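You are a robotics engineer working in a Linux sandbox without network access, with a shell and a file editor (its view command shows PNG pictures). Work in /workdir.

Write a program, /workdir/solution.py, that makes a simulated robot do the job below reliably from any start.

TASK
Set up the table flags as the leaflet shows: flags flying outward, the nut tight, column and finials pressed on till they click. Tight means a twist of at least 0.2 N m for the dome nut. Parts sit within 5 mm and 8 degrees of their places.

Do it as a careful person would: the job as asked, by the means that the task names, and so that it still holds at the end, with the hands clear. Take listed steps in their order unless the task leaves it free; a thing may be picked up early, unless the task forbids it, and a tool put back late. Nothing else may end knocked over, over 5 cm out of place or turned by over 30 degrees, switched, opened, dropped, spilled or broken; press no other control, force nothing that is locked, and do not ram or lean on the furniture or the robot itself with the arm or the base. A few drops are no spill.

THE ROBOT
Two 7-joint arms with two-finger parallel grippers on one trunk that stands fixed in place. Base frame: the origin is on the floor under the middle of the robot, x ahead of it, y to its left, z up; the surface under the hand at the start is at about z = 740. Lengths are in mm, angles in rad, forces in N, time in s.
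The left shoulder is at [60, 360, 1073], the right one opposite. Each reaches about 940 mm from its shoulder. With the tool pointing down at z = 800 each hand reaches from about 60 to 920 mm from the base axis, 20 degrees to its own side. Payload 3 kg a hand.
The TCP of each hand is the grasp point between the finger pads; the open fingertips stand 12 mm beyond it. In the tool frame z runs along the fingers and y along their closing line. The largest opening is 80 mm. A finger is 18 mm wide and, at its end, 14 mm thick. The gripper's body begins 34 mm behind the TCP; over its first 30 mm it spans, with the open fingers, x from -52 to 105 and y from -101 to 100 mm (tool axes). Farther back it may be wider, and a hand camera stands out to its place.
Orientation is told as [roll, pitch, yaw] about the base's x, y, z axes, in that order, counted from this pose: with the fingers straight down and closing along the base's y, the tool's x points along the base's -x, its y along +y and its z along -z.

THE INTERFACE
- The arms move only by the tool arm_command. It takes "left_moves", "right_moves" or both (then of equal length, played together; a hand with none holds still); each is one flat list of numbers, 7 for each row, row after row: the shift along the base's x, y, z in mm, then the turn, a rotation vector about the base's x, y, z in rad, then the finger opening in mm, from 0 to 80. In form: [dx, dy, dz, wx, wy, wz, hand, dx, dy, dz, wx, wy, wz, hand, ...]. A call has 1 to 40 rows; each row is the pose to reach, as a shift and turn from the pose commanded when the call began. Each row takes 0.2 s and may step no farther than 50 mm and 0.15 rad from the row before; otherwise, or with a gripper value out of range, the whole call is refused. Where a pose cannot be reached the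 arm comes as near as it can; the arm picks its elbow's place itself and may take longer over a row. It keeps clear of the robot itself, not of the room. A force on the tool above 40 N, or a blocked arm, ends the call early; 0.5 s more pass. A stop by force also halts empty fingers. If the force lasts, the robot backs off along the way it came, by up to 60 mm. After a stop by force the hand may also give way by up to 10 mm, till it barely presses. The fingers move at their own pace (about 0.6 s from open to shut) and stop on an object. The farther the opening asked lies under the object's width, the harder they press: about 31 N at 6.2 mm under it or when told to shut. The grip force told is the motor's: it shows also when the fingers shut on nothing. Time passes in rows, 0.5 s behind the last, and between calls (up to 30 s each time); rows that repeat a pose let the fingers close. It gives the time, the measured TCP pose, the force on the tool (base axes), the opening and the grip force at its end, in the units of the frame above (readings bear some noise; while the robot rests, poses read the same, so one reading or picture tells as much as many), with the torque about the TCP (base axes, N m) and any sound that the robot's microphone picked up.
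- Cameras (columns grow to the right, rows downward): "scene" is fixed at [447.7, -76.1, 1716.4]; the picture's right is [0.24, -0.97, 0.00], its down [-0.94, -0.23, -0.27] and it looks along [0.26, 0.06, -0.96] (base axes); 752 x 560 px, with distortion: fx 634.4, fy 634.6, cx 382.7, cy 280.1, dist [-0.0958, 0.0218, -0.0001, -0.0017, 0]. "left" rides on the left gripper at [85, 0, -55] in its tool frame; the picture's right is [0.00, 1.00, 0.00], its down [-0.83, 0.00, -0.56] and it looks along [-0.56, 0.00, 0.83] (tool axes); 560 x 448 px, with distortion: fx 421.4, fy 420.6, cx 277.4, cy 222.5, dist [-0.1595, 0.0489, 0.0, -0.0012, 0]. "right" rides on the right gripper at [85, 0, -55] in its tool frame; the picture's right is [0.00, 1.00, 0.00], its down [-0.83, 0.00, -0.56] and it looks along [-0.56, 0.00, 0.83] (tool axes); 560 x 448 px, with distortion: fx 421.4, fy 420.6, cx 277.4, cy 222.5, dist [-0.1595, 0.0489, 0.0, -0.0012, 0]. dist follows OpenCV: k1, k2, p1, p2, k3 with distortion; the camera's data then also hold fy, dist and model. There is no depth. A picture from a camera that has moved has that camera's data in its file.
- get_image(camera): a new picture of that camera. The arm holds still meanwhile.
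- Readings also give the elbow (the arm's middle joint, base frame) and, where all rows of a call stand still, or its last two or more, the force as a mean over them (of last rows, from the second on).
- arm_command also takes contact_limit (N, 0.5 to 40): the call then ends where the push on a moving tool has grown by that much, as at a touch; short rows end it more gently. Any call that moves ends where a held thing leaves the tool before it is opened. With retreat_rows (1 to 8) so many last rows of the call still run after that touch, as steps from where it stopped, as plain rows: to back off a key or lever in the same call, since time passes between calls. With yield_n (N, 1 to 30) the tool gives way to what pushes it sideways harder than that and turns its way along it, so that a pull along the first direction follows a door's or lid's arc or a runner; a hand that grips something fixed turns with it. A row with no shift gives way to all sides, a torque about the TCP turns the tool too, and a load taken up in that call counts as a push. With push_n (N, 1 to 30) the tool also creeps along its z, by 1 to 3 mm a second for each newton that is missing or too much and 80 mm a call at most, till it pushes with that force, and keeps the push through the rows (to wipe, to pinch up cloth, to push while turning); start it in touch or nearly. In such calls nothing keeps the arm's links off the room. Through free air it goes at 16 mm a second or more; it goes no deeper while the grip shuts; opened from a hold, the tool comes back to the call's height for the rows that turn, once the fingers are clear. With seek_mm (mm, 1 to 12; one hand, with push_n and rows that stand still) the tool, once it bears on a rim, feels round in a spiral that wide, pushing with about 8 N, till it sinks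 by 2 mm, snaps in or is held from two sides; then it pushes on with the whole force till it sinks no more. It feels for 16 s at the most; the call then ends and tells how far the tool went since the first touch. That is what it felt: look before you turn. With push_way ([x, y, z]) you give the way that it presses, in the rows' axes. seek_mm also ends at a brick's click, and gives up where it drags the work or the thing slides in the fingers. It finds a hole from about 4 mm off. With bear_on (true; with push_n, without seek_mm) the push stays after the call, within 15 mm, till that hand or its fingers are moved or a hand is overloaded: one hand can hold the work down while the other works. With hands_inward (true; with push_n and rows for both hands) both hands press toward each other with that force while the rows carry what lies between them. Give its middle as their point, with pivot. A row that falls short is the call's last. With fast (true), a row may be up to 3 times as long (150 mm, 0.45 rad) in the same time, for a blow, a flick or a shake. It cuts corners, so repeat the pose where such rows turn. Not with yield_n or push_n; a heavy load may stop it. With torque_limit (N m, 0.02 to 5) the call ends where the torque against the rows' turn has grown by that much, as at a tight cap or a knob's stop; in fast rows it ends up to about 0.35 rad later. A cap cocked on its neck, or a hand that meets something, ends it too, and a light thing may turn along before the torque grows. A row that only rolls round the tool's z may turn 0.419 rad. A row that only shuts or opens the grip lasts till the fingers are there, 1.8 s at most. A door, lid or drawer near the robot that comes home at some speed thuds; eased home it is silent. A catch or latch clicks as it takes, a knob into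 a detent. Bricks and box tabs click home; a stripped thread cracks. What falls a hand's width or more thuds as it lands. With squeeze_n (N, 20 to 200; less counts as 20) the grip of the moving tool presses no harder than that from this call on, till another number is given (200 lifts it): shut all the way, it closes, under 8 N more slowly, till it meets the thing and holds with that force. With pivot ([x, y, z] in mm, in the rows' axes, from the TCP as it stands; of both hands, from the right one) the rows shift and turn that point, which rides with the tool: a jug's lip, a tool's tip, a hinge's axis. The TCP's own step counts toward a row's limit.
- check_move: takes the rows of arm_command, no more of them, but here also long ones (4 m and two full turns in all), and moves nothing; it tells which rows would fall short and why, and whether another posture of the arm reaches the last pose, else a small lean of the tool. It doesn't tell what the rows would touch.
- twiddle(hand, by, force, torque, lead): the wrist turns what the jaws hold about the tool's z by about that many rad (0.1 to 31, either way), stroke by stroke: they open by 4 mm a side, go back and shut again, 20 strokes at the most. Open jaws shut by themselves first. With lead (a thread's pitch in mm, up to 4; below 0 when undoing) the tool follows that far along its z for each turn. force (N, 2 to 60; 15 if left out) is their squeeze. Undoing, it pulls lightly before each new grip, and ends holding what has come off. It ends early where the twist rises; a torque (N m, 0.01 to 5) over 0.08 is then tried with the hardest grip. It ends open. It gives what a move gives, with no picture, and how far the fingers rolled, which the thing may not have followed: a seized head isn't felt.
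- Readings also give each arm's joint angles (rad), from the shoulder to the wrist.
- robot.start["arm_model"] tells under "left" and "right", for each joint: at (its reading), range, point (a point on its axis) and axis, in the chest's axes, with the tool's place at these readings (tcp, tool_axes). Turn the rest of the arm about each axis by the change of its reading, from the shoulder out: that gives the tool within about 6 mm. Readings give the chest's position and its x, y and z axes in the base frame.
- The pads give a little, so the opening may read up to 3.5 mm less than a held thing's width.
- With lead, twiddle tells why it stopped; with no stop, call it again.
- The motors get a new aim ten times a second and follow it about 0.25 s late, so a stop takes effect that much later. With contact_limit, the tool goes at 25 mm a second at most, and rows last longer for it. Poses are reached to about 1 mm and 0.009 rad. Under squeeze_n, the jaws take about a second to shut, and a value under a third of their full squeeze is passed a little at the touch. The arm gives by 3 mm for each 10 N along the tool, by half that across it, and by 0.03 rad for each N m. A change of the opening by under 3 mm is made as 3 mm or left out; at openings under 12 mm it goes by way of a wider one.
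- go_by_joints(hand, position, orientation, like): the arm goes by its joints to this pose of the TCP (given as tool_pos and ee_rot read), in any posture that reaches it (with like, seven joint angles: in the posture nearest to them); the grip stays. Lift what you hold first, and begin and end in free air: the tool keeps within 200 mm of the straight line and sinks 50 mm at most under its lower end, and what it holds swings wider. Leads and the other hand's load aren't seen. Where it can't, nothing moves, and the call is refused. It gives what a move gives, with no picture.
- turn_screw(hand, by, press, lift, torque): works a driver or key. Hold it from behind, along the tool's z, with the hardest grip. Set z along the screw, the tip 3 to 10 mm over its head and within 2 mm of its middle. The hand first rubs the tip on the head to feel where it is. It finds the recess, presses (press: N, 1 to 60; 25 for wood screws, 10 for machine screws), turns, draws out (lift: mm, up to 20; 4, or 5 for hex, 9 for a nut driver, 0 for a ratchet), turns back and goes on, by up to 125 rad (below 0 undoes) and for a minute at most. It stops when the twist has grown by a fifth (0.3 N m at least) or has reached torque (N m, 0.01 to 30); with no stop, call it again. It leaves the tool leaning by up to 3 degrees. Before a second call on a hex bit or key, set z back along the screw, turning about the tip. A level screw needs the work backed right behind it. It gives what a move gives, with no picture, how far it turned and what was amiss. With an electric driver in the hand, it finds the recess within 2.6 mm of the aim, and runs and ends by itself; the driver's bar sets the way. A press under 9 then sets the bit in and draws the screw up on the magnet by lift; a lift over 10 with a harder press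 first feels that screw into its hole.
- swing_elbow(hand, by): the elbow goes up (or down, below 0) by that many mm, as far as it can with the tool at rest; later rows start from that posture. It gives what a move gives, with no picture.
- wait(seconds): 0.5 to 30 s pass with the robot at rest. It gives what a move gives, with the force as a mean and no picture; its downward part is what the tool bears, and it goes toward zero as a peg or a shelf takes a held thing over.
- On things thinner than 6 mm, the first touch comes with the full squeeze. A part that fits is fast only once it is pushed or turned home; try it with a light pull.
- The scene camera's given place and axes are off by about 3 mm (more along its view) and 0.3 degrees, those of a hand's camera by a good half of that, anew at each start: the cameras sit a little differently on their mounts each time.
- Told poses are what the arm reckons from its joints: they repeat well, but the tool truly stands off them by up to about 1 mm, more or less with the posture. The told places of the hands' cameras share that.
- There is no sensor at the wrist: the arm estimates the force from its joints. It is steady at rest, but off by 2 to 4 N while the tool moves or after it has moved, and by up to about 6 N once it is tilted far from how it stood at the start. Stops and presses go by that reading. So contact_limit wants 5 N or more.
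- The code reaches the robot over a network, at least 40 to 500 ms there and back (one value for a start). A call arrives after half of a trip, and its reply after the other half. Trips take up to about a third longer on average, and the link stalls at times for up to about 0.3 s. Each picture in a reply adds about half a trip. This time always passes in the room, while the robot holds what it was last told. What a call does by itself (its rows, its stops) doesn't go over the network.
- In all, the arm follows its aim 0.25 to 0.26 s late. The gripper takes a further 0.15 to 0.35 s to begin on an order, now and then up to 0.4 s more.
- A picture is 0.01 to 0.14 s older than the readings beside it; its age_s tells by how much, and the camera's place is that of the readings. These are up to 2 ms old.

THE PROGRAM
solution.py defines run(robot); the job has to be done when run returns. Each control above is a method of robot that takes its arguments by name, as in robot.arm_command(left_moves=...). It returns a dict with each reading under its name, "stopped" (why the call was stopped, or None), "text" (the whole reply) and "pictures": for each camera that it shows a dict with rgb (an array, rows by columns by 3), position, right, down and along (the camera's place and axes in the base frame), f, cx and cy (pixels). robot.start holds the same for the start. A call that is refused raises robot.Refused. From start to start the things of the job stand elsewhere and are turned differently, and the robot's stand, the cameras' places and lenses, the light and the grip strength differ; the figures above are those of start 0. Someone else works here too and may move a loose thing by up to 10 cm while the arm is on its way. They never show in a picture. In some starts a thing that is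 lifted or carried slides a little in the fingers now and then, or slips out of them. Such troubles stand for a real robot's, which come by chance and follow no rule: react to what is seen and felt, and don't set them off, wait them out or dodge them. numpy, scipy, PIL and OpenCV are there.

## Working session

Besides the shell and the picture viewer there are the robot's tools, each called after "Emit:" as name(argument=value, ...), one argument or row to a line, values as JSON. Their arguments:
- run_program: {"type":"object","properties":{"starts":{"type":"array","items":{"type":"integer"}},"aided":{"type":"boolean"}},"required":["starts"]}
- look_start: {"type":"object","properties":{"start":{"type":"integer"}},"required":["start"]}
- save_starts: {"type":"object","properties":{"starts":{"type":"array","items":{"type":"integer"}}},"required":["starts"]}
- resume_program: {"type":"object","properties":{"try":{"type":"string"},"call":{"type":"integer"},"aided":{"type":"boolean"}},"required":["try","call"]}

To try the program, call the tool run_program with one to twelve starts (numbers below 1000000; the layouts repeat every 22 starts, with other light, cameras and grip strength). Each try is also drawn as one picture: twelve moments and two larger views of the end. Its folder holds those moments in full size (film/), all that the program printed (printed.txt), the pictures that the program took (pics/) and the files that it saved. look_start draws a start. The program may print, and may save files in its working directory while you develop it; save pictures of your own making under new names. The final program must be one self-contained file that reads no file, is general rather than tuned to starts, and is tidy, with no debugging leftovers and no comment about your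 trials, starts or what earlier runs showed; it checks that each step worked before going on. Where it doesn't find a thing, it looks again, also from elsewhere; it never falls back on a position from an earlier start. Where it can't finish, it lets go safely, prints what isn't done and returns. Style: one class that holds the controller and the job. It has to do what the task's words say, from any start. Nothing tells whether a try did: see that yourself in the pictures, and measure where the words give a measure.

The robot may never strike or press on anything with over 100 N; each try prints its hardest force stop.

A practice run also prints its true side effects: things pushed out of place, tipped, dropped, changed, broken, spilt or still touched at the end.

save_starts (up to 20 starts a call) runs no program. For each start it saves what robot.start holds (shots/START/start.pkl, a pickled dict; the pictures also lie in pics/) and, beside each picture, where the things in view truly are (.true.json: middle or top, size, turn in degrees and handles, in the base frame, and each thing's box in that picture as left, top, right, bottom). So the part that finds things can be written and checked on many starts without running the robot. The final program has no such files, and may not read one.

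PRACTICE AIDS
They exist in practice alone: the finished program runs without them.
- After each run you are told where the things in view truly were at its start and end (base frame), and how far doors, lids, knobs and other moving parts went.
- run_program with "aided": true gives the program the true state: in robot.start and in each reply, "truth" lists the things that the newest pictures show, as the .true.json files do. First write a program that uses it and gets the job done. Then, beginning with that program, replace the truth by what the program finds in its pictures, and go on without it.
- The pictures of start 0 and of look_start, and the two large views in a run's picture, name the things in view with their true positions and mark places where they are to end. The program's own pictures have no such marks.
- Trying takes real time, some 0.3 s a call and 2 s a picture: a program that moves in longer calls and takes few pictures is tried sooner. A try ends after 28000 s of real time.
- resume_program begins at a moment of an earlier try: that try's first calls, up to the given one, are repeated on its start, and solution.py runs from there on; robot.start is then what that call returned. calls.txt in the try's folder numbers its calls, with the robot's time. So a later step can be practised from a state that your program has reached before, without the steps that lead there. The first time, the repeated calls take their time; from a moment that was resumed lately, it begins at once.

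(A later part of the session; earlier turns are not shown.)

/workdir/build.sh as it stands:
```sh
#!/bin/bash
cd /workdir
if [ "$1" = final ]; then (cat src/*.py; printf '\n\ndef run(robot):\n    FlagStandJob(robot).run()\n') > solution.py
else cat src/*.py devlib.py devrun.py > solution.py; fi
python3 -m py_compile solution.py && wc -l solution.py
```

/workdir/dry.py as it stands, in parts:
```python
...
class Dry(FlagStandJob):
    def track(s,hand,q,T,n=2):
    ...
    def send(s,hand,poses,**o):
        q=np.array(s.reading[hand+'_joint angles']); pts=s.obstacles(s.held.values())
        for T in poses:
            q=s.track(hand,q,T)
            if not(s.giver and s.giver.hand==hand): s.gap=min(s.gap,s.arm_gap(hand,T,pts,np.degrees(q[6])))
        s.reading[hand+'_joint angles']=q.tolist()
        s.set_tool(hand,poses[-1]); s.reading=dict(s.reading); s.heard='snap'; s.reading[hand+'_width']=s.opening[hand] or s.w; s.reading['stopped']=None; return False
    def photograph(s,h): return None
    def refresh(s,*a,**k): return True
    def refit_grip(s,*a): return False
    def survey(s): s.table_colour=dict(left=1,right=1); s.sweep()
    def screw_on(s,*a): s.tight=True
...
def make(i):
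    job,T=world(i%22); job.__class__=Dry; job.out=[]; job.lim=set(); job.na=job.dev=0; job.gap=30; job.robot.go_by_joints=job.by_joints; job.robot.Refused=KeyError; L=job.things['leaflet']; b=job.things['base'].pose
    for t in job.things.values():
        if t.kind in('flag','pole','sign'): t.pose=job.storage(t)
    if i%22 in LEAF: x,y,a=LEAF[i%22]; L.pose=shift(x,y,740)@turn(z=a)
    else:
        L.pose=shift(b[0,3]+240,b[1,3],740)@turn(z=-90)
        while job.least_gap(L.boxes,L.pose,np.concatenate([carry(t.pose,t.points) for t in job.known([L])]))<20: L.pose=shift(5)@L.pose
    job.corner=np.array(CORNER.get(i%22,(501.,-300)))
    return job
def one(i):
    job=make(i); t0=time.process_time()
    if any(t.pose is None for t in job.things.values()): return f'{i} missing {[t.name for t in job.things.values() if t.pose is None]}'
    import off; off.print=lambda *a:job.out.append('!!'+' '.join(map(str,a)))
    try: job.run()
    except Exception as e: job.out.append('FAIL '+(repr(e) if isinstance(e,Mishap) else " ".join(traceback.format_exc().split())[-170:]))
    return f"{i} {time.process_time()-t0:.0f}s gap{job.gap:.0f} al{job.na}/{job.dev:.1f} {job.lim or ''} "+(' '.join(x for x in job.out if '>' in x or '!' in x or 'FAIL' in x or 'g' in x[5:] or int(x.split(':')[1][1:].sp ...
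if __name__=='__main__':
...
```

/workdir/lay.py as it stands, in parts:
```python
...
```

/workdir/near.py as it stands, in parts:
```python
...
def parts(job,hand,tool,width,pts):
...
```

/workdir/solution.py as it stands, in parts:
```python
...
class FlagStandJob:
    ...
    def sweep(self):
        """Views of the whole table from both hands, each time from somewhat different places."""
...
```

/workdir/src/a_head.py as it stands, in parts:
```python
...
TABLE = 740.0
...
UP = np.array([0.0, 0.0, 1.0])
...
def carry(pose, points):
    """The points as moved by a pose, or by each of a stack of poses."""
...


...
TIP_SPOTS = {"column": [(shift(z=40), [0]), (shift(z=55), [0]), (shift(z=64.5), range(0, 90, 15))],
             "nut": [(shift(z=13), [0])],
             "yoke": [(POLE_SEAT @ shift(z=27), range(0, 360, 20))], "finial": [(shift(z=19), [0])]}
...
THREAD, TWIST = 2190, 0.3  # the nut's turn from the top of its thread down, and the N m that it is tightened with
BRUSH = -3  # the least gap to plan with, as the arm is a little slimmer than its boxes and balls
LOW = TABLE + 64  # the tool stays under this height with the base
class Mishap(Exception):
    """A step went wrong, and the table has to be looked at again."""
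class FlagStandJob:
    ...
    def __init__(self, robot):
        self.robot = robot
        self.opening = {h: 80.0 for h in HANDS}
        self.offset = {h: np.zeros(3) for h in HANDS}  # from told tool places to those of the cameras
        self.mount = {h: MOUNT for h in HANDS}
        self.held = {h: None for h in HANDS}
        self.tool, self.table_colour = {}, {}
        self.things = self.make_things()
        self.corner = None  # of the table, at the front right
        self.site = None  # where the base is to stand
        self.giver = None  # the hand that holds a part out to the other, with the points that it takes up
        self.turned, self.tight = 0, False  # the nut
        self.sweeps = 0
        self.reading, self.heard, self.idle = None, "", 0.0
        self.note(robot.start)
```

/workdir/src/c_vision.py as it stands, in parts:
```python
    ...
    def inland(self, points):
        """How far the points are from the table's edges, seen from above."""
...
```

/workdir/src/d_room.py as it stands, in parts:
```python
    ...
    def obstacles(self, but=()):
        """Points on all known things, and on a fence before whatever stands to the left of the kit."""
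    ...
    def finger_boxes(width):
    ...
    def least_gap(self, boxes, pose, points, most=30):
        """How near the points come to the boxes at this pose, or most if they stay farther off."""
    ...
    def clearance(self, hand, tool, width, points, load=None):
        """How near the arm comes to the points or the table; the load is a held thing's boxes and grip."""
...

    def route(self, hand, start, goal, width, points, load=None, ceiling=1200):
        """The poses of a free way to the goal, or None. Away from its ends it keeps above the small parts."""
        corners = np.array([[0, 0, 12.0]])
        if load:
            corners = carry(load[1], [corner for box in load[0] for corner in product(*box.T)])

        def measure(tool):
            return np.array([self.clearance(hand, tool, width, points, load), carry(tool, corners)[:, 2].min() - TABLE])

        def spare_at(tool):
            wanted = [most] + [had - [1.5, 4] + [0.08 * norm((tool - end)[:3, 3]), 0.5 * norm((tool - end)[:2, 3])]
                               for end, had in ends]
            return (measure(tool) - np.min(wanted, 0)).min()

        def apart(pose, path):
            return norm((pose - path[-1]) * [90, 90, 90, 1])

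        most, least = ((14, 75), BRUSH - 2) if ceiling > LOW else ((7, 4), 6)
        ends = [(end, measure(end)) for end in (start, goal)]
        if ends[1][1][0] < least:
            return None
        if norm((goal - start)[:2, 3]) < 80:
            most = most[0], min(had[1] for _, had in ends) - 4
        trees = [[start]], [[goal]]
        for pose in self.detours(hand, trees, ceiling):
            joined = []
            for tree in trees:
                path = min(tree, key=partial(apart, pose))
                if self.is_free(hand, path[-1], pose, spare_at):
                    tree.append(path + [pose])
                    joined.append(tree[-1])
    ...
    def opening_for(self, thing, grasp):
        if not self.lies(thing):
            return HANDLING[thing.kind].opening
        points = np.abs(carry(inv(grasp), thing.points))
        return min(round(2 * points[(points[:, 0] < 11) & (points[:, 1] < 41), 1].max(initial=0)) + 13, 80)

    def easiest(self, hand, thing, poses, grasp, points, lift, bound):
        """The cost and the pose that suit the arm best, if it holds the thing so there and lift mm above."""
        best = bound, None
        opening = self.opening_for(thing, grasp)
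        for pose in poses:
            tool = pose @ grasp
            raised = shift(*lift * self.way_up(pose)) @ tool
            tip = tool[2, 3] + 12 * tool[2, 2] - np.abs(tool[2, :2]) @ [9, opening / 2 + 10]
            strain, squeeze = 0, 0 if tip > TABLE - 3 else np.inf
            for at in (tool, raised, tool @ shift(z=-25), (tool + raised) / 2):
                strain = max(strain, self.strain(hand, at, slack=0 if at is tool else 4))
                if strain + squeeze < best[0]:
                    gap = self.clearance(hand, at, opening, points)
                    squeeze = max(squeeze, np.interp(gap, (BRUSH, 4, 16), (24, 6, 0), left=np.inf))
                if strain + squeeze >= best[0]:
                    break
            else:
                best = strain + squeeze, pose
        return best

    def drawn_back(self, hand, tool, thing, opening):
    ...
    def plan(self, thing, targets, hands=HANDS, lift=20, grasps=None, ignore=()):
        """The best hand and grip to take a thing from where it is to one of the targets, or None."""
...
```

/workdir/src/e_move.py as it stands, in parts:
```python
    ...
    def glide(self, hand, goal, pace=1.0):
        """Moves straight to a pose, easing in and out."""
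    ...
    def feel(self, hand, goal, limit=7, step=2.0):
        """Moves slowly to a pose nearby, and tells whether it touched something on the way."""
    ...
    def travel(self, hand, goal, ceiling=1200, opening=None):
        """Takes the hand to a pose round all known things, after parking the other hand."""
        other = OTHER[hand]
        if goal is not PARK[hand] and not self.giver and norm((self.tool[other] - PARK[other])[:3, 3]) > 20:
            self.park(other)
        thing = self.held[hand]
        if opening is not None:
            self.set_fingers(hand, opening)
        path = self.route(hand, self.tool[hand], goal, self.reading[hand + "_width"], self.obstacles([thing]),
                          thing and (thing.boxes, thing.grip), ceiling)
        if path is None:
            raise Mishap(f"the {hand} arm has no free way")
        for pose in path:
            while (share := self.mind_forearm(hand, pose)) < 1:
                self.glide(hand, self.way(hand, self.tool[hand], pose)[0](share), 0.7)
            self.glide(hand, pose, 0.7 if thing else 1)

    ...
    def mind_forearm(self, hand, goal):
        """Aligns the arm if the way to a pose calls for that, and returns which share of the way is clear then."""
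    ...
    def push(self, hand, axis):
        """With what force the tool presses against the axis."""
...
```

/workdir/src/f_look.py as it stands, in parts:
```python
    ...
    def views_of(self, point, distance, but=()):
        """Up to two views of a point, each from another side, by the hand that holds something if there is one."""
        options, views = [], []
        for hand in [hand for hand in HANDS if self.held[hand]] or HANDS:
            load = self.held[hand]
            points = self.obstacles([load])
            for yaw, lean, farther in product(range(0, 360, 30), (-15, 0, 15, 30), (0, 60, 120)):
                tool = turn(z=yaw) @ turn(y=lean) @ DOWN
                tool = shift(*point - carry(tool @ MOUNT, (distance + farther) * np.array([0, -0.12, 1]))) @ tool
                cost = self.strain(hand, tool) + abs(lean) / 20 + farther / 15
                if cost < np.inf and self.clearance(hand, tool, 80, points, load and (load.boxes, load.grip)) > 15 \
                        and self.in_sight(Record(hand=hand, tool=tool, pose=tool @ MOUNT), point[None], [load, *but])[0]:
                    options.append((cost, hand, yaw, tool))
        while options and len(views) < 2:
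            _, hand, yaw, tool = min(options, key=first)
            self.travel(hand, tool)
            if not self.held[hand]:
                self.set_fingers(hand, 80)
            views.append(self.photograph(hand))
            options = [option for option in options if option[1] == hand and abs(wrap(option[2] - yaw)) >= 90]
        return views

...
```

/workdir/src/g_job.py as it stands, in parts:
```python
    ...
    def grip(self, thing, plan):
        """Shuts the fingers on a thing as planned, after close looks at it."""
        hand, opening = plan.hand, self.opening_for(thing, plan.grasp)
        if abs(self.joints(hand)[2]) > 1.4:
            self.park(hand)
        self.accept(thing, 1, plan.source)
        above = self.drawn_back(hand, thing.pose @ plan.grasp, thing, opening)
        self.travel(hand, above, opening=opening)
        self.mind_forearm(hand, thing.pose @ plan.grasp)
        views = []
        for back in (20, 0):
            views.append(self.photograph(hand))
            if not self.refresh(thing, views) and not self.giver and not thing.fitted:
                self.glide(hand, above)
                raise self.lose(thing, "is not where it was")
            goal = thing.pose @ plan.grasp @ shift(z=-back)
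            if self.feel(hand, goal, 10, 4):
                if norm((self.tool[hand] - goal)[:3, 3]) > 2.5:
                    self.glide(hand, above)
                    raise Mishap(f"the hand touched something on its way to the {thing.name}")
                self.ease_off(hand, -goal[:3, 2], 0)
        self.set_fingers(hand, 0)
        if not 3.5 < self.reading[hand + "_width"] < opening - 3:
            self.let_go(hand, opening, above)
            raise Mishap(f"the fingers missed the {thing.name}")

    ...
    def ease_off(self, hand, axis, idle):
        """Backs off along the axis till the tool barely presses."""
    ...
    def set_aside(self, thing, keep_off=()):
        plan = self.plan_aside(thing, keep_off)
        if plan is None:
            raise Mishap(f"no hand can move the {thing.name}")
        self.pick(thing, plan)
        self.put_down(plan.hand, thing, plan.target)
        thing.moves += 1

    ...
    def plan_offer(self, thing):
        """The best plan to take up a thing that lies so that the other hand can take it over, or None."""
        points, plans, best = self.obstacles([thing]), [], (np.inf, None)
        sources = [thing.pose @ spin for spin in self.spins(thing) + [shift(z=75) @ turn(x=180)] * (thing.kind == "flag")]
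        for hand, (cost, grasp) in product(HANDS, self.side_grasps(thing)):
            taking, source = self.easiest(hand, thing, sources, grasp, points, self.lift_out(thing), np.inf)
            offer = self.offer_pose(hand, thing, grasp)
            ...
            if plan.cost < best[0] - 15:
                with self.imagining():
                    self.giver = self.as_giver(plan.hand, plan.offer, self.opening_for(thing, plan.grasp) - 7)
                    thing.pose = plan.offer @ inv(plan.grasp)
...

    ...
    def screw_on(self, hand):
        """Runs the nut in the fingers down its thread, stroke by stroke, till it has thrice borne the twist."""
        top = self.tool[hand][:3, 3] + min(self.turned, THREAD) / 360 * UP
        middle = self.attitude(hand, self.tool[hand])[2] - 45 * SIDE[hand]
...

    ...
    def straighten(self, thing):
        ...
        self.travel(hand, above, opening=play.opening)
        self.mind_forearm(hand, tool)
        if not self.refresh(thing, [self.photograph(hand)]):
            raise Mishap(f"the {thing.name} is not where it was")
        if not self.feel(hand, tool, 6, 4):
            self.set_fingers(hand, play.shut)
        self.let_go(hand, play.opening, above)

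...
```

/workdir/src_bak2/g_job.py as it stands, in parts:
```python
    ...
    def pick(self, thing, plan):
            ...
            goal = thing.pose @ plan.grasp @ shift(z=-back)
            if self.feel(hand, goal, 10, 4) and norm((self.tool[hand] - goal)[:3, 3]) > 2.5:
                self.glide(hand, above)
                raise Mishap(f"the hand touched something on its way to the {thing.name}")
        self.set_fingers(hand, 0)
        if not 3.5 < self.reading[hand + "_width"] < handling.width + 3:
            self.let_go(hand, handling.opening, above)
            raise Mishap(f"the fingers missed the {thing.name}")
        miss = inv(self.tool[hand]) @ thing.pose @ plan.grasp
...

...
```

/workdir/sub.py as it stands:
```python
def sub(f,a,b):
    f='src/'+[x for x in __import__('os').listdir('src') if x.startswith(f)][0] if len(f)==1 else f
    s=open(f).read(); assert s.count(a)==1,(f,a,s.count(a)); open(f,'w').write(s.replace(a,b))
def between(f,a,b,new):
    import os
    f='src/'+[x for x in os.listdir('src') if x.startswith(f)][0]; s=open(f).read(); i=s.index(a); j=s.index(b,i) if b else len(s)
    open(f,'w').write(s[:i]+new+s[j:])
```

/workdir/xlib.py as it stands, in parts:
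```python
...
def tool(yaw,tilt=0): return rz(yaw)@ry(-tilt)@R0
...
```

View /workdir/v/a.png

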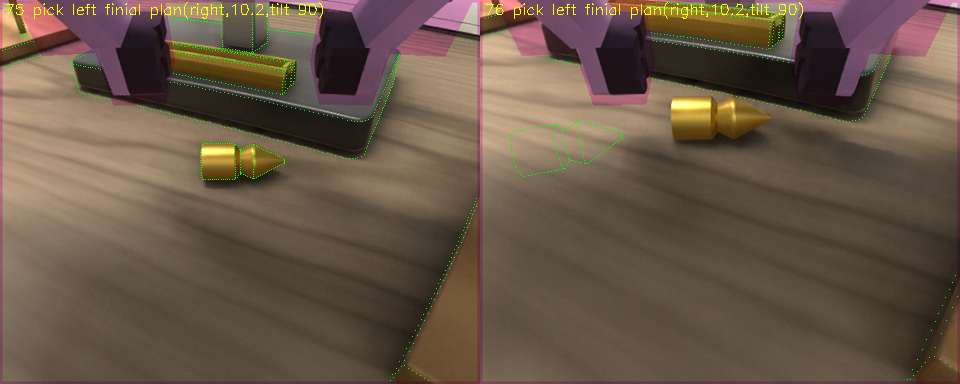

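```bash
cd /workdir && export OMP_NUM_THREADS=1 OPENBLAS_NUM_THREADS=1 MALLOC_TRIM_THRESHOLD_=1000000000 MALLOC_MMAP_THRESHOLD_=1000000000 && python3 - <<'E'
from sub import *
# routes over the table
sub('d', '''    def route(self, hand, start, goal, width, points, load=None, ceiling=1200):
        """The poses of a free way to the goal, or None. Away from its ends it keeps above the small parts."""
''', '''    def route(self, hand, start, goal, width, points, load=None, ceiling=1200, inside=-np.inf):
        """The poses of a free way to the goal, or None.

        Away from its ends it keeps above the small parts, and so far inside the table's edges.
        """
''')
sub('d', '''            return np.array([self.clearance(hand, tool, width, points, load), carry(tool, corners)[:, 2].min() - TABLE])
''', '''            return np.array([self.clearance(hand, tool, width, points, load), carry(tool, corners)[:, 2].min() - TABLE,
                             self.inland(tool[:3, 3])])
''')
sub('d', '''            wanted = [most] + [had - [1.5, 4] + [0.08 * norm((tool - end)[:3, 3]), 0.5 * norm((tool - end)[:2, 3])]
''', '''            wanted = [most] + [had - [1.5, 4, 8] + [0.08 * norm((tool - end)[:3, 3]), 0.5 * norm((tool - end)[:2, 3]), 0]
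''')
sub('d', "((14, 75), BRUSH - 2) if ceiling > LOW else ((7, 4), 6)", "([14, 75, inside], BRUSH - 2) if ceiling > LOW else ([7, 4, inside], 6)")
sub('d', "most = most[0], min(had[1] for _, had in ends) - 4", "most[1] = min(had[1] for _, had in ends) - 4")
sub('e', '''        path = self.route(hand, self.tool[hand], goal, self.reading[hand + "_width"], self.obstacles([thing]),
                          thing and (thing.boxes, thing.grip), ceiling)
''', '''        route = partial(self.route, hand, self.tool[hand], goal, self.reading[hand + "_width"], self.obstacles([thing]),
                        thing and (thing.boxes, thing.grip), ceiling)
        path = (thing and route(inside=60)) or route()
''')
sub('f', "abs(lean) / 20 + farther / 15\n", "abs(lean) / 20 + farther / 15\n                cost += max(0, 50 - self.inland(tool[:3, 3])) / 5 if load else 0\n")
# grips
sub('d', ".max(initial=0)) + 13, 80)", ".max(initial=0)) + 10, 80)")
sub('d', '''            strain, squeeze = 0, 0 if tip > TABLE - 3 else np.inf
''', '''            strain, squeeze = 0, np.interp(tip - TABLE, (-3, 0), (15, 0), left=np.inf)
''')
sub('d', '''            else:
                best = strain + squeeze, pose
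''', '''            else:
                balks = sum(norm((np.abs(tool) - np.abs(other)) * [25, 25, 25, 1]) < 10 for other in self.balked)
                balks += not self.giver and self.least_gap(self.finger_boxes(opening)[::2], tool, points) < 0
                best = min(best, (strain + squeeze + 20 * balks, pose), key=first)
''')
sub('a', "        self.turned, self.tight", "        self.balked = []  # poses of the tool that a touch kept it from\n        self.turned, self.tight")
sub('g', '''            if self.feel(hand, goal, 10, 4):
                if norm((self.tool[hand] - goal)[:3, 3]) > 2.5:
                    self.glide(hand, above)
                    raise Mishap(f"the hand touched something on its way to the {thing.name}")
                self.ease_off(hand, -goal[:3, 2], 0)
''', '''            if self.feel(hand, goal, 10, 4) and norm((self.tool[hand] - goal)[:3, 3]) > 2.5:
                self.balked.append(goal)
                self.glide(hand, above)
                raise Mishap(f"the hand touched something on its way to the {thing.name}")
        if self.push(hand, UP) > 5 and not self.giver:
            self.ease_off(hand, UP, -2)
''')
sub('g', "self.opening_for(thing, plan.grasp) - 7)", "self.opening_for(thing, plan.grasp) - 4)")
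sub('g', '''        if plan is None:
            self.set_aside(thing)
            return
        hand, spin''', '''        if plan is None or (self.giver and thing.kind in TIP_SPOTS and plan.cost > 22):
            self.set_aside(thing)
            return
        hand, spin''')
# nut and yoke
sub('g', "top = self.tool[hand][:3, 3] + min(self.turned, THREAD) / 360 * UP", "top = self.tool[hand][:3, 3] + (min(self.turned, THREAD) / 360 + 2) * UP")
sub('g', '''        self.mind_forearm(hand, tool)
        if not self.refresh(thing, [self.photograph(hand)]):
            raise Mishap(f"the {thing.name} is not where it was")
        if not self.feel(hand, tool, 6, 4):
''', '''        self.mind_forearm(hand, tool)
        grasp = inv(thing.pose) @ tool
        if not self.refresh(thing, [self.photograph(hand)]):
            raise Mishap(f"the {thing.name} is not where it was")
        if not self.feel(hand, thing.pose @ grasp, 6, 4):
''')
sub('dry.py', "o-13+8*", "o-10+5*")
sub('dry.py', "            q=s.track(hand,q,T)\n", "            q=s.track(hand,q,T)\n            if s.held[hand]: s.inl=min(s.inl,s.inland(T[:3,3]))\n")
sub('dry.py', "job.gap=30;", "job.gap=30; job.inl=99;")
sub('dry.py', "s gap{job.gap:.0f} ", "s gap{job.gap:.0f} in{job.inl:.0f} ")
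E
sed -n '/def ease_off/,/^$/p' src/g_job.py; time python3 dry.py "range(22)" | cut -c1-200
```

```text
    def ease_off(self, hand, axis, idle):
        """Backs off along the axis till the tool barely presses."""
        excess = self.push(hand, axis) - idle - 2
        if excess > 2:
            self.send(hand, [shift(*0.3 * excess * axis) @ self.tool[hand]])

0 15s gap7 in24 al15/1.8  bas:R2/0>710,-73,-90 sig:L18/10 OK
1 17s gap24 in47 al13/1.1  bas:R4/0>710,-34,-90 OK
2 20s gap14 in25 al18/1.8  bas:R4/0>690,-85,-120 lfla:L17/20 OK
3 20s gap24 in60 al19/1.1  yok:L18/27>615,-30 bas:L7/10>730,104,-105 yok:L15/0 OK
4 14s gap23 in17 al17/1.1  bas:L8/10>710,89,-105 OK
5 190s gap-3 in41 al24/1.1  col:L44/25>615,225 bas:R6/0>690,-56,-75 lfin:L27/23>600,210 OK
6 17s gap23 in43 al17/1.1  bas:L5/10>730,24,-90 OK
7 21s gap20 in68 al22/1.1  col:L8/0>570,375 nut:L11/18>570,-60 bas:L4/0>710,11,-90 OK
8 33s gap22 in38 al26/1.3  col:L19/18>600,255 rfin:R1/0>570,-75 bas:R3/0>690,-11,-105 OK
9 29s gap15 in47 al16/1.8  yok:R2/0>660,-315 bas:R11/20>710,-39,-105 OK
10 18s gap15 in59 al17/1.1  bas:L4/0>710,70,-105 OK
11 24s gap24 in55 al17/1.1  lfin:L9/10>570,-150 bas:L4/10>730,50,-90 OK
12 22s gap12 in68 al22/2.0  nut:R11/5>570,-225 bas:R5/0>710,-89,-75 OK
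13 25s gap13 in66 al20/1.1  nut:L13/15>570,-45 bas:L3/0>690,52,-105 OK
14 46s gap4 in89 al23/1.1  col:L29/35>615,165 bas:R5/0>710,-28,-90 rfin:L13/18>615,240 OK
15 17s gap23 in49 al13/1.0  yok:R7/12>570,120 bas:R3/0>690,-93,-90 yok:R19/10 OK
16 60s gap2 in46 al25/1.1  bas:L4/0>690,6,-90 rfin:R17/20>585,-60 OK
17 28s gap7 in47 al27/1.9  lfin:L22/18>585,-15 bas:R1/0>690,-68,-105 OK
18 25s gap12 in68 al25/1.1  rfin:L27/37>570,300 bas:L3/0>690,7,-120 OK
19 18s gap15 in59 al17/1.0  bas:R8/0>710,-31,-90 OK
20 151s gap12 in43 al12/1.1  rfin:R31/37>600,-165 bas:R2/0>690,-63,-75 rfla:R14/20 OK
21 23s gap11 in28 al29/1.8  yok:L15/11>600,0 nut:L17/32>555,180 bas:L1/0>690,25,-90 yok:R16/0 OK
real	8m3.001s
user	13m57.554s
sys	0m0.269s
```

```bash
cd /workdir && ./build.sh && (echo "SEED=3; COUNT=2; KINDS=['yoke','finial','column','flag','flag','pole','sign','nut']"; cat xdrop.py) >> solution.py && python3 -m py_compile solution.py
```

```text
2004 solution.py
```

Emit:
run_program(
  starts=[112,116,124,20,21,115,118,125,121,113],
  aided=true,
)

```text
start 112: the program ran to its end; ended at 0 s after 0 calls; force stops 0; side effects: none; picture: runs/033_start112/film.png
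truly, at the start (base frame, mm): flag stand base middle [774.0, -83.0, 756.0], turned 19.0 degrees; two socket yoke middle [622.0, -8.0, 760.0], turned -95.0 degrees; flag pole middle [836.0, 132.0, 847.0], turned -51.0 degrees; blue flag middle [761.0, 138.0, 789.0], turned 129.0 degrees; flag pole middle [826.0, -284.0, 847.0], turned -110.0 degrees; red flag middle [759.0, -310.0, 789.0], turned -110.0 degrees; welcome sign middle [727.0, 105.0, 770.0], turned -51.0 degrees; square column middle [606.0, 107.0, 773.0], turned 114.0 degrees; dome nut middle [635.0, -332.0, 750.0], turned -26.0 degrees; spear finial middle [581.0, -41.0, 755.0], turned -129.0 degrees; spear finial middle [585.0, -172.0, 755.0], turned -164.0 degrees; flag holder middle [767.0, 138.0, 763.0], turned -51.0 degrees; flag holder middle [765.0, -307.0, 763.0], turned -110.0 degrees
truly, at the end (base frame, mm): flag stand base middle [774.0, -83.0, 756.0], turned 19.0 degrees; two socket yoke middle [622.0, -8.0, 760.0], turned -95.0 degrees; flag pole middle [836.0, 132.0, 847.0], turned -51.0 degrees; blue flag middle [761.0, 138.0, 789.0], turned 129.0 degrees; flag pole middle [826.0, -284.0, 847.0], turned -110.0 degrees; red flag middle [759.0, -310.0, 789.0], turned -110.0 degrees; welcome sign middle [727.0, 105.0, 770.0], turned -51.0 degrees; square column middle [606.0, 107.0, 773.0], turned 114.0 degrees; dome nut middle [635.0, -332.0, 750.0], turned -26.0 degrees; spear finial middle [581.0, -41.0, 755.0], turned -129.0 degrees; spear finial middle [585.0, -172.0, 755.0], turned -164.0 degrees; flag holder middle [767.0, 138.0, 763.0], turned -51.0 degrees; flag holder middle [765.0, -307.0, 763.0], turned -110.0 degrees
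FAILED TypeError("unsupported operand type(s) for -: 'float' and 'NoneType'")

start 116: the program ran to its end; ended at 0 s after 0 calls; force stops 0; side effects: none; picture: runs/033_start116/film.png
truly, at the start (base frame, mm): flag stand base middle [756.0, 25.0, 756.0], turned -98.0 degrees; two socket yoke middle [613.0, 41.0, 760.0], turned -44.0 degrees; flag pole middle [779.0, 203.0, 847.0], turned -108.0 degrees; blue flag middle [744.0, 269.0, 789.0], turned 72.0 degrees; flag pole middle [699.0, -145.0, 847.0], turned -104.0 degrees; red flag middle [635.0, -178.0, 789.0], turned -104.0 degrees; welcome sign middle [698.0, 279.0, 770.0], turned -108.0 degrees; square column middle [545.0, 246.0, 773.0], turned 83.0 degrees; dome nut middle [594.0, 186.0, 750.0], turned -64.0 degrees; spear finial middle [596.0, 119.0, 755.0], turned 41.0 degrees; spear finial middle [585.0, 239.0, 755.0], turned -171.0 degrees; flag holder middle [641.0, -175.0, 763.0], turned -104.0 degrees
truly, at the end (base frame, mm): flag stand base middle [756.0, 25.0, 756.0], turned -98.0 degrees; two socket yoke middle [613.0, 41.0, 760.0], turned -44.0 degrees; flag pole middle [779.0, 203.0, 847.0], turned -108.0 degrees; blue flag middle [744.0, 269.0, 789.0], turned 72.0 degrees; flag pole middle [699.0, -145.0, 847.0], turned -104.0 degrees; red flag middle [635.0, -178.0, 789.0], turned -104.0 degrees; welcome sign middle [698.0, 279.0, 770.0], turned -108.0 degrees; square column middle [545.0, 246.0, 773.0], turned 83.0 degrees; dome nut middle [594.0, 186.0, 750.0], turned -64.0 degrees; spear finial middle [596.0, 119.0, 755.0], turned 41.0 degrees; spear finial middle [585.0, 239.0, 755.0], turned -171.0 degrees; flag holder middle [641.0, -175.0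, 763.0], turned -104.0 degrees
FAILED TypeError("unsupported operand type(s) for -: 'float' and 'NoneType'")

start 124: the program ran to its end; ended at 0 s after 0 calls; force stops 0; side effects: none; picture: runs/033_start124/film.png
truly, at the start (base frame, mm): flag stand base middle [738.0, -10.0, 756.0], turned -90.0 degrees; two socket yoke middle [589.0, 23.0, 760.0], turned -80.0 degrees; flag pole middle [812.0, 155.0, 847.0], turned -111.0 degrees; blue flag middle [780.0, 224.0, 789.0], turned 69.0 degrees; flag pole middle [794.0, -195.0, 847.0], turned -94.0 degrees; red flag middle [736.0, -238.0, 789.0], turned -94.0 degrees; welcome sign middle [734.0, 236.0, 770.0], turned -111.0 degrees; square column middle [884.0, 10.0, 773.0], turned -92.0 degrees; dome nut middle [596.0, -274.0, 750.0], turned -102.0 degrees; spear finial middle [666.0, 90.0, 755.0], turned -90.0 degrees; spear finial middle [819.0, 23.0, 755.0], turned -14.0 degrees; flag holder middle [783.0, 217.0, 763.0], turned -111.0 degrees; flag holder middle [742.0, -234.0, 763.0], turned -94.0 degrees; thumb nut middle [655.0, 530.0, 748.0], turned 180.0 degrees
truly, at the end (base frame, mm): flag stand base middle [738.0, -10.0, 756.0], turned -90.0 degrees; two socket yoke middle [589.0, 23.0, 760.0], turned -80.0 degrees; flag pole middle [812.0, 155.0, 847.0], turned -111.0 degrees; blue flag middle [780.0, 224.0, 789.0], turned 69.0 degrees; flag pole middle [794.0, -195.0, 847.0], turned -94.0 degrees; red flag middle [736.0, -238.0, 789.0], turned -94.0 degrees; welcome sign middle [734.0, 236.0, 770.0], turned -111.0 degrees; square column middle [884.0, 10.0, 773.0], turned -92.0 degrees; dome nut middle [596.0, -274.0, 750.0], turned -102.0 degrees; spear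 finial middle [666.0, 90.0, 755.0], turned -90.0 degrees; spear finial middle [819.0, 23.0, 755.0], turned -14.0 degrees; flag holder middle [783.0, 217.0, 763.0], turned -111.0 degrees; flag holder middle [742.0, -234.0, 763.0], turned -94.0 degrees; thumb nut middle [655.0, 530.0, 748.0], turned 180.0 degrees
FAILED TypeError("unsupported operand type(s) for -: 'float' and 'NoneType'")

start 20: the program ran to its end; ended at 0 s after 0 calls; force stops 0; side effects: none; picture: runs/033_start20/film.png
truly, at the start (base frame, mm): flag stand base middle [723.0, -62.0, 756.0], turned 141.0 degrees; two socket yoke middle [560.0, 122.0, 760.0], turned -142.0 degrees; flag pole middle [759.0, 130.0, 847.0], turned -97.0 degrees; blue flag middle [712.0, 188.0, 789.0], turned 83.0 degrees; flag pole middle [856.0, -212.0, 847.0], turned -71.0 degrees; red flag middle [820.0, -275.0, 789.0], turned -71.0 degrees; welcome sign middle [664.0, 189.0, 770.0], turned -97.0 degrees; square column middle [591.0, -277.0, 773.0], turned 68.0 degrees; dome nut middle [545.0, -214.0, 750.0], turned 106.0 degrees; spear finial middle [897.0, -60.0, 755.0], turned 12.0 degrees; spear finial middle [553.0, 24.0, 755.0], turned 53.0 degrees; flag holder middle [716.0, 183.0, 763.0], turned -97.0 degrees; thumb nut middle [655.0, 480.0, 748.0], turned 180.0 degrees; grooved post middle [775.0, 481.0, 834.0], turned -90.0 degrees; flag holder middle [823.0, -269.0, 763.0], turned -71.0 degrees
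truly, at the end (base frame, mm): flag stand base middle [723.0, -62.0, 756.0], turned 141.0 degrees; two socket yoke middle [560.0, 122.0, 760.0], turned -142.0 degrees; flag pole middle [759.0, 130.0, 847.0], turned -97.0 degrees; blue flag middle [712.0, 188.0, 789.0], turned 83.0 degrees; flag pole middle [856.0, -212.0, 847.0], turned -71.0 degrees; red flag middle [820.0, -275.0, 789.0], turned -71.0 degrees; welcome sign middle [664.0, 189.0, 770.0], turned -97.0 degrees; square column middle [591.0, -277.0, 773.0], turned 68.0 degrees; dome nut middle [545.0, -214.0, 750.0], turned 106.0 degrees; spear finial middle [897.0, -60.0, 755.0], turned 12.0 degrees; spear finial middle [553.0, 24.0, 755.0], turned 53.0 degrees; flag holder middle [716.0, 183.0, 763.0], turned -97.0 degrees; thumb nut middle [655.0, 480.0, 748.0], turned 180.0 degrees; grooved post middle [775.0, 481.0, 834.0], turned -90.0 degrees; flag holder middle [823.0, -269.0, 763.0], turned -71.0 degrees
FAILED TypeError("unsupported operand type(s) for -: 'float' and 'NoneType'")

start 21: the program ran to its end; ended at 0 s after 0 calls; force stops 0; side effects: none; picture: runs/033_start21/film.png
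truly, at the start (base frame, mm): flag stand base middle [706.0, 55.0, 756.0], turned -91.0 degrees; two socket yoke middle [833.0, 133.0, 760.0], turned -60.0 degrees; flag pole middle [678.0, 209.0, 847.0], turned -117.0 degrees; blue flag middle [653.0, 280.0, 789.0], turned 63.0 degrees; flag pole middle [697.0, -149.0, 847.0], turned -99.0 degrees; red flag middle [636.0, -187.0, 789.0], turned -99.0 degrees; welcome sign middle [609.0, 297.0, 770.0], turned -117.0 degrees; square column middle [544.0, -29.0, 773.0], turned 99.0 degrees; dome nut middle [852.0, 20.0, 750.0], turned 118.0 degrees; spear finial middle [535.0, 98.0, 755.0], turned 161.0 degrees; spear finial middle [530.0, -104.0, 755.0], turned 26.0 degrees; flag holder middle [641.0, -183.0, 763.0], turned -99.0 degrees; flag holder middle [655.0, 273.0, 763.0], turned -117.0 degrees
truly, at the end (base frame, mm): flag stand base middle [706.0, 55.0, 756.0], turned -91.0 degrees; two socket yoke middle [833.0, 133.0, 760.0], turned -60.0 degrees; flag pole middle [678.0, 209.0, 847.0], turned -117.0 degrees; blue flag middle [653.0, 280.0, 789.0], turned 63.0 degrees; flag pole middle [697.0, -149.0, 847.0], turned -99.0 degrees; red flag middle [636.0, -187.0, 789.0], turned -99.0 degrees; welcome sign middle [609.0, 297.0, 770.0], turned -117.0 degrees; square column middle [544.0, -29.0, 773.0], turned 99.0 degrees; dome nut middle [852.0, 20.0, 750.0], turned 118.0 degrees; spear finial middle [535.0, 98.0, 755.0], turned 161.0 degrees; spear finial middle [530.0, -104.0, 755.0], turned 26.0 degrees; flag holder middle [641.0, -183.0, 763.0], turned -99.0 degrees; flag holder middle [655.0, 273.0, 763.0], turned -117.0 degrees
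FAILED TypeError("unsupported operand type(s) for -: 'float' and 'NoneType'")

start 115: the program ran to its end; ended at 0 s after 0 calls; force stops 0; side effects: none; picture: runs/033_start115/film.png
truly, at the start (base frame, mm): flag stand base middle [776.0, -31.0, 756.0], turned -180.0 degrees; two socket yoke middle [590.0, 121.0, 760.0], turned 112.0 degrees; flag pole middle [798.0, 145.0, 847.0], turned -87.0 degrees; blue flag middle [741.0, 194.0, 789.0], turned 93.0 degrees; flag pole middle [797.0, -208.0, 847.0], turned -77.0 degrees; red flag middle [755.0, -267.0, 789.0], turned -77.0 degrees; welcome sign middle [694.0, 187.0, 770.0], turned -87.0 degrees; square column middle [893.0, 91.0, 773.0], turned 139.0 degrees; dome nut middle [603.0, -136.0, 750.0], turned 81.0 degrees; spear finial middle [899.0, 149.0, 755.0], turned 69.0 degrees; spear finial middle [541.0, -108.0, 755.0], turned 7.0 degrees; flag holder middle [746.0, 190.0, 763.0], turned -87.0 degrees; flag holder middle [759.0, -261.0, 763.0], turned -77.0 degrees; grooved post middle [775.0, 481.0, 834.0], turned -90.0 degrees
truly, at the end (base frame, mm): flag stand base middle [776.0, -31.0, 756.0], turned -180.0 degrees; two socket yoke middle [590.0, 121.0, 760.0], turned 112.0 degrees; flag pole middle [798.0, 145.0, 847.0], turned -87.0 degrees; blue flag middle [741.0, 194.0, 789.0], turned 93.0 degrees; flag pole middle [797.0, -208.0, 847.0], turned -77.0 degrees; red flag middle [755.0, -267.0, 789.0], turned -77.0 degrees; welcome sign middle [694.0, 187.0, 770.0], turned -87.0 degrees; square column middle [893.0, 91.0, 773.0], turned 139.0 degrees; dome nut middle [603.0, -136.0, 750.0], turned 81.0 degrees; spear finial middle [899.0, 149.0, 755.0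], turned 69.0 degrees; spear finial middle [541.0, -108.0, 755.0], turned 7.0 degrees; flag holder middle [746.0, 190.0, 763.0], turned -87.0 degrees; flag holder middle [759.0, -261.0, 763.0], turned -77.0 degrees; grooved post middle [775.0, 481.0, 834.0], turned -90.0 degrees
FAILED TypeError("unsupported operand type(s) for -: 'float' and 'NoneType'")

start 118: the program ran to its end; ended at 0 s after 0 calls; force stops 0; side effects: none; picture: runs/033_start118/film.png
truly, at the start (base frame, mm): flag stand base middle [739.0, -9.0, 756.0], turned 163.0 degrees; two socket yoke middle [599.0, 182.0, 760.0], turned -13.0 degrees; flag pole middle [801.0, 168.0, 847.0], turned -102.0 degrees; blue flag middle [758.0, 230.0, 789.0], turned 78.0 degrees; flag pole middle [706.0, -183.0, 847.0], turned -52.0 degrees; red flag middle [692.0, -254.0, 789.0], turned -52.0 degrees; welcome sign middle [711.0, 235.0, 770.0], turned -102.0 degrees; square column middle [826.0, 105.0, 773.0], turned 125.0 degrees; dome nut middle [540.0, 7.0, 750.0], turned 148.0 degrees; spear finial middle [570.0, 121.0, 755.0], turned 75.0 degrees; spear finial middle [644.0, -118.0, 755.0], turned 49.0 degrees; flag holder middle [693.0, -247.0, 763.0], turned -52.0 degrees; flag holder middle [762.0, 224.0, 763.0], turned -102.0 degrees; thumb nut middle [655.0, 530.0, 748.0], turned 180.0 degrees; grooved post middle [775.0, 531.0, 834.0], turned -90.0 degrees
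truly, at the end (base frame, mm): flag stand base middle [739.0, -9.0, 756.0], turned 163.0 degrees; two socket yoke middle [599.0, 182.0, 760.0], turned -13.0 degrees; flag pole middle [801.0, 168.0, 847.0], turned -102.0 degrees; blue flag middle [758.0, 230.0, 789.0], turned 78.0 degrees; flag pole middle [706.0, -183.0, 847.0], turned -52.0 degrees; red flag middle [692.0, -254.0, 789.0], turned -52.0 degrees; welcome sign middle [711.0, 235.0, 770.0], turned -102.0 degrees; square column middle [826.0, 105.0, 773.0], turned 125.0 degrees; dome nut middle [540.0, 7.0, 750.0], turned 148.0 degrees; spear finial middle [570.0, 121.0, 755.0], turned 75.0 degrees; spear finial middle [644.0, -118.0, 755.0], turned 49.0 degrees; flag holder middle [693.0, -247.0, 763.0], turned -52.0 degrees; flag holder middle [762.0, 224.0, 763.0], turned -102.0 degrees; thumb nut middle [655.0, 530.0, 748.0], turned 180.0 degrees; grooved post middle [775.0, 531.0, 834.0], turned -90.0 degrees
FAILED TypeError("unsupported operand type(s) for -: 'float' and 'NoneType'")

start 125: the program ran to its end; ended at 0 s after 0 calls; force stops 0; side effects: none; picture: runs/033_start125/film.png
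truly, at the start (base frame, mm): flag stand base middle [741.0, -51.0, 756.0], turned -97.0 degrees; two socket yoke middle [555.0, 163.0, 760.0], turned 85.0 degrees; flag pole middle [765.0, 164.0, 847.0], turned -62.0 degrees; blue flag middle [693.0, 185.0, 789.0], turned 118.0 degrees; flag pole middle [691.0, -240.0, 847.0], turned -81.0 degrees; red flag middle [644.0, -295.0, 789.0], turned -81.0 degrees; welcome sign middle [654.0, 159.0, 770.0], turned -62.0 degrees; square column middle [800.0, -180.0, 773.0], turned -16.0 degrees; dome nut middle [598.0, -176.0, 750.0], turned -85.0 degrees; spear finial middle [568.0, -108.0, 755.0], turned 67.0 degrees; spear finial middle [591.0, -28.0, 755.0], turned 4.0 degrees; flag holder middle [700.0, 183.0, 763.0], turned -62.0 degrees; flag holder middle [649.0, -289.0, 763.0], turned -81.0 degrees; grooved post middle [775.0, 481.0, 834.0], turned -90.0 degrees; grooved post middle [775.0, 546.0, 834.0], turned -90.0 degrees; peg holder middle [775.0, 515.0, 760.0], turned -90.0 degrees
truly, at the end (base frame, mm): flag stand base middle [741.0, -51.0, 756.0], turned -97.0 degrees; two socket yoke middle [555.0, 163.0, 760.0], turned 85.0 degrees; flag pole middle [765.0, 164.0, 847.0], turned -62.0 degrees; blue flag middle [693.0, 185.0, 789.0], turned 118.0 degrees; flag pole middle [691.0, -240.0, 847.0], turned -81.0 degrees; red flag middle [644.0, -295.0, 789.0], turned -81.0 degrees; welcome sign middle [654.0, 159.0, 770.0], turned -62.0 degrees; square column middle [800.0, -180.0, 773.0], turned -16.0 degrees; dome nut middle [598.0, -176.0, 750.0], turned -85.0 degrees; spear finial middle [568.0, -108.0, 755.0], turned 67.0 degrees; spear finial middle [591.0, -28.0, 755.0], turned 4.0 degrees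; flag holder middle [700.0, 183.0, 763.0], turned -62.0 degrees; flag holder middle [649.0, -289.0, 763.0], turned -81.0 degrees; grooved post middle [775.0, 481.0, 834.0], turned -90.0 degrees; grooved post middle [775.0, 546.0, 834.0], turned -90.0 degrees; peg holder middle [775.0, 515.0, 760.0], turned -90.0 degrees
FAILED TypeError("unsupported operand type(s) for -: 'float' and 'NoneType'")

start 121: the program ran to its end; ended at 0 s after 0 calls; force stops 0; side effects: none; picture: runs/033_start121/film.png
truly, at the start (base frame, mm): flag stand base middle [738.0, 19.0, 756.0], turned -90.0 degrees; two socket yoke middle [575.0, 101.0, 760.0], turned 92.0 degrees; flag pole middle [736.0, 234.0, 847.0], turned -77.0 degrees; blue flag middle [671.0, 272.0, 789.0], turned 103.0 degrees; flag pole middle [814.0, -127.0, 847.0], turned -90.0 degrees; red flag middle [760.0, -174.0, 789.0], turned -90.0 degrees; welcome sign middle [627.0, 257.0, 770.0], turned -77.0 degrees; square column middle [555.0, 199.0, 773.0], turned -69.0 degrees; dome nut middle [646.0, 94.0, 750.0], turned -89.0 degrees; spear finial middle [576.0, -78.0, 755.0], turned 176.0 degrees; spear finial middle [823.0, 86.0, 755.0], turned 102.0 degrees; flag holder middle [765.0, -169.0, 763.0], turned -90.0 degrees; flag holder middle [677.0, 269.0, 763.0], turned -77.0 degrees
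truly, at the end (base frame, mm): flag stand base middle [738.0, 19.0, 756.0], turned -90.0 degrees; two socket yoke middle [575.0, 101.0, 760.0], turned 92.0 degrees; flag pole middle [736.0, 234.0, 847.0], turned -77.0 degrees; blue flag middle [671.0, 272.0, 789.0], turned 103.0 degrees; flag pole middle [814.0, -127.0, 847.0], turned -90.0 degrees; red flag middle [760.0, -174.0, 789.0], turned -90.0 degrees; welcome sign middle [627.0, 257.0, 770.0], turned -77.0 degrees; square column middle [555.0, 199.0, 773.0], turned -69.0 degrees; dome nut middle [646.0, 94.0, 750.0], turned -89.0 degrees; spear finial middle [576.0, -78.0, 755.0], turned 176.0 degrees; spear finial middle [823.0, 86.0, 755.0], turned 102.0 degrees; flag holder middle [765.0, -169.0, 763.0], turned -90.0 degrees; flag holder middle [677.0, 269.0, 763.0], turned -77.0 degrees
FAILED TypeError("unsupported operand type(s) for -: 'float' and 'NoneType'")

start 113: the program ran to its end; ended at 0 s after 0 calls; force stops 0; side effects: none; picture: runs/033_start113/film.png
truly, at the start (base frame, mm): flag stand base middle [818.0, 111.0, 756.0], turned -21.0 degrees; two socket yoke middle [913.0, 304.0, 760.0], turned -103.0 degrees; flag pole middle [822.0, 359.0, 847.0], turned -58.0 degrees; blue flag middle [748.0, 373.0, 789.0], turned 123.0 degrees; flag pole middle [782.0, -36.0, 847.0], turned -81.0 degrees; red flag middle [736.0, -92.0, 789.0], turned -81.0 degrees; welcome sign middle [711.0, 344.0, 770.0], turned -57.0 degrees; square column middle [621.0, 205.0, 773.0], turned -58.0 degrees; dome nut middle [610.0, 88.0, 750.0], turned 108.0 degrees; spear finial middle [675.0, 188.0, 755.0], turned -56.0 degrees; spear finial middle [614.0, 160.0, 755.0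], turned -168.0 degrees; flag holder middle [740.0, -86.0, 763.0], turned -81.0 degrees; flag holder middle [755.0, 372.0, 763.0], turned -57.0 degrees
truly, at the end (base frame, mm): flag stand base middle [818.0, 111.0, 756.0], turned -21.0 degrees; two socket yoke middle [913.0, 304.0, 760.0], turned -103.0 degrees; flag pole middle [822.0, 359.0, 847.0], turned -58.0 degrees; blue flag middle [748.0, 373.0, 789.0], turned 123.0 degrees; flag pole middle [782.0, -36.0, 847.0], turned -81.0 degrees; red flag middle [736.0, -92.0, 789.0], turned -81.0 degrees; welcome sign middle [711.0, 344.0, 770.0], turned -57.0 degrees; square column middle [621.0, 205.0, 773.0], turned -58.0 degrees; dome nut middle [610.0, 88.0, 750.0], turned 108.0 degrees; spear finial middle [675.0, 188.0, 755.0], turned -56.0 degrees; spear finial middle [614.0, 160.0, 755.0], turned -168.0 degrees; flag holder middle [740.0, -86.0, 763.0], turned -81.0 degrees; flag holder middle [755.0, 372.0, 763.0], turned -57.0 degrees
FAILED TypeError("unsupported operand type(s) for -: 'float' and 'NoneType'")
```

```bash
cd /workdir && export OMP_NUM_THREADS=1 OPENBLAS_NUM_THREADS=1 && python3 - <<'E'
from sub import *
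sub('d', "self.inland(tool[:3, 3])])", "self.inland(tool[:3, 3]) if load else 0])")
sub('dry.py', "s.table_colour=dict(left=1,right=1); s.sweep()", "s.table_colour=dict(left=1,right=1); c=s.corner; s.corner=None; s.sweep(); s.corner=c")
E
python3 dry.py "[0,1]" && ./build.sh && (echo "SEED=3; COUNT=2; KINDS=['yoke','finial','column','flag','flag','pole','sign','nut']"; cat xdrop.py) >> solution.py && python3 -m py_compile solution.py
```

```text
0 17s gap7 in24 al15/1.8  bas:R2/0>710,-73,-90 sig:L18/10 OK
1 19s gap24 in47 al13/1.1  bas:R4/0>710,-34,-90 OK
2004 solution.py
```

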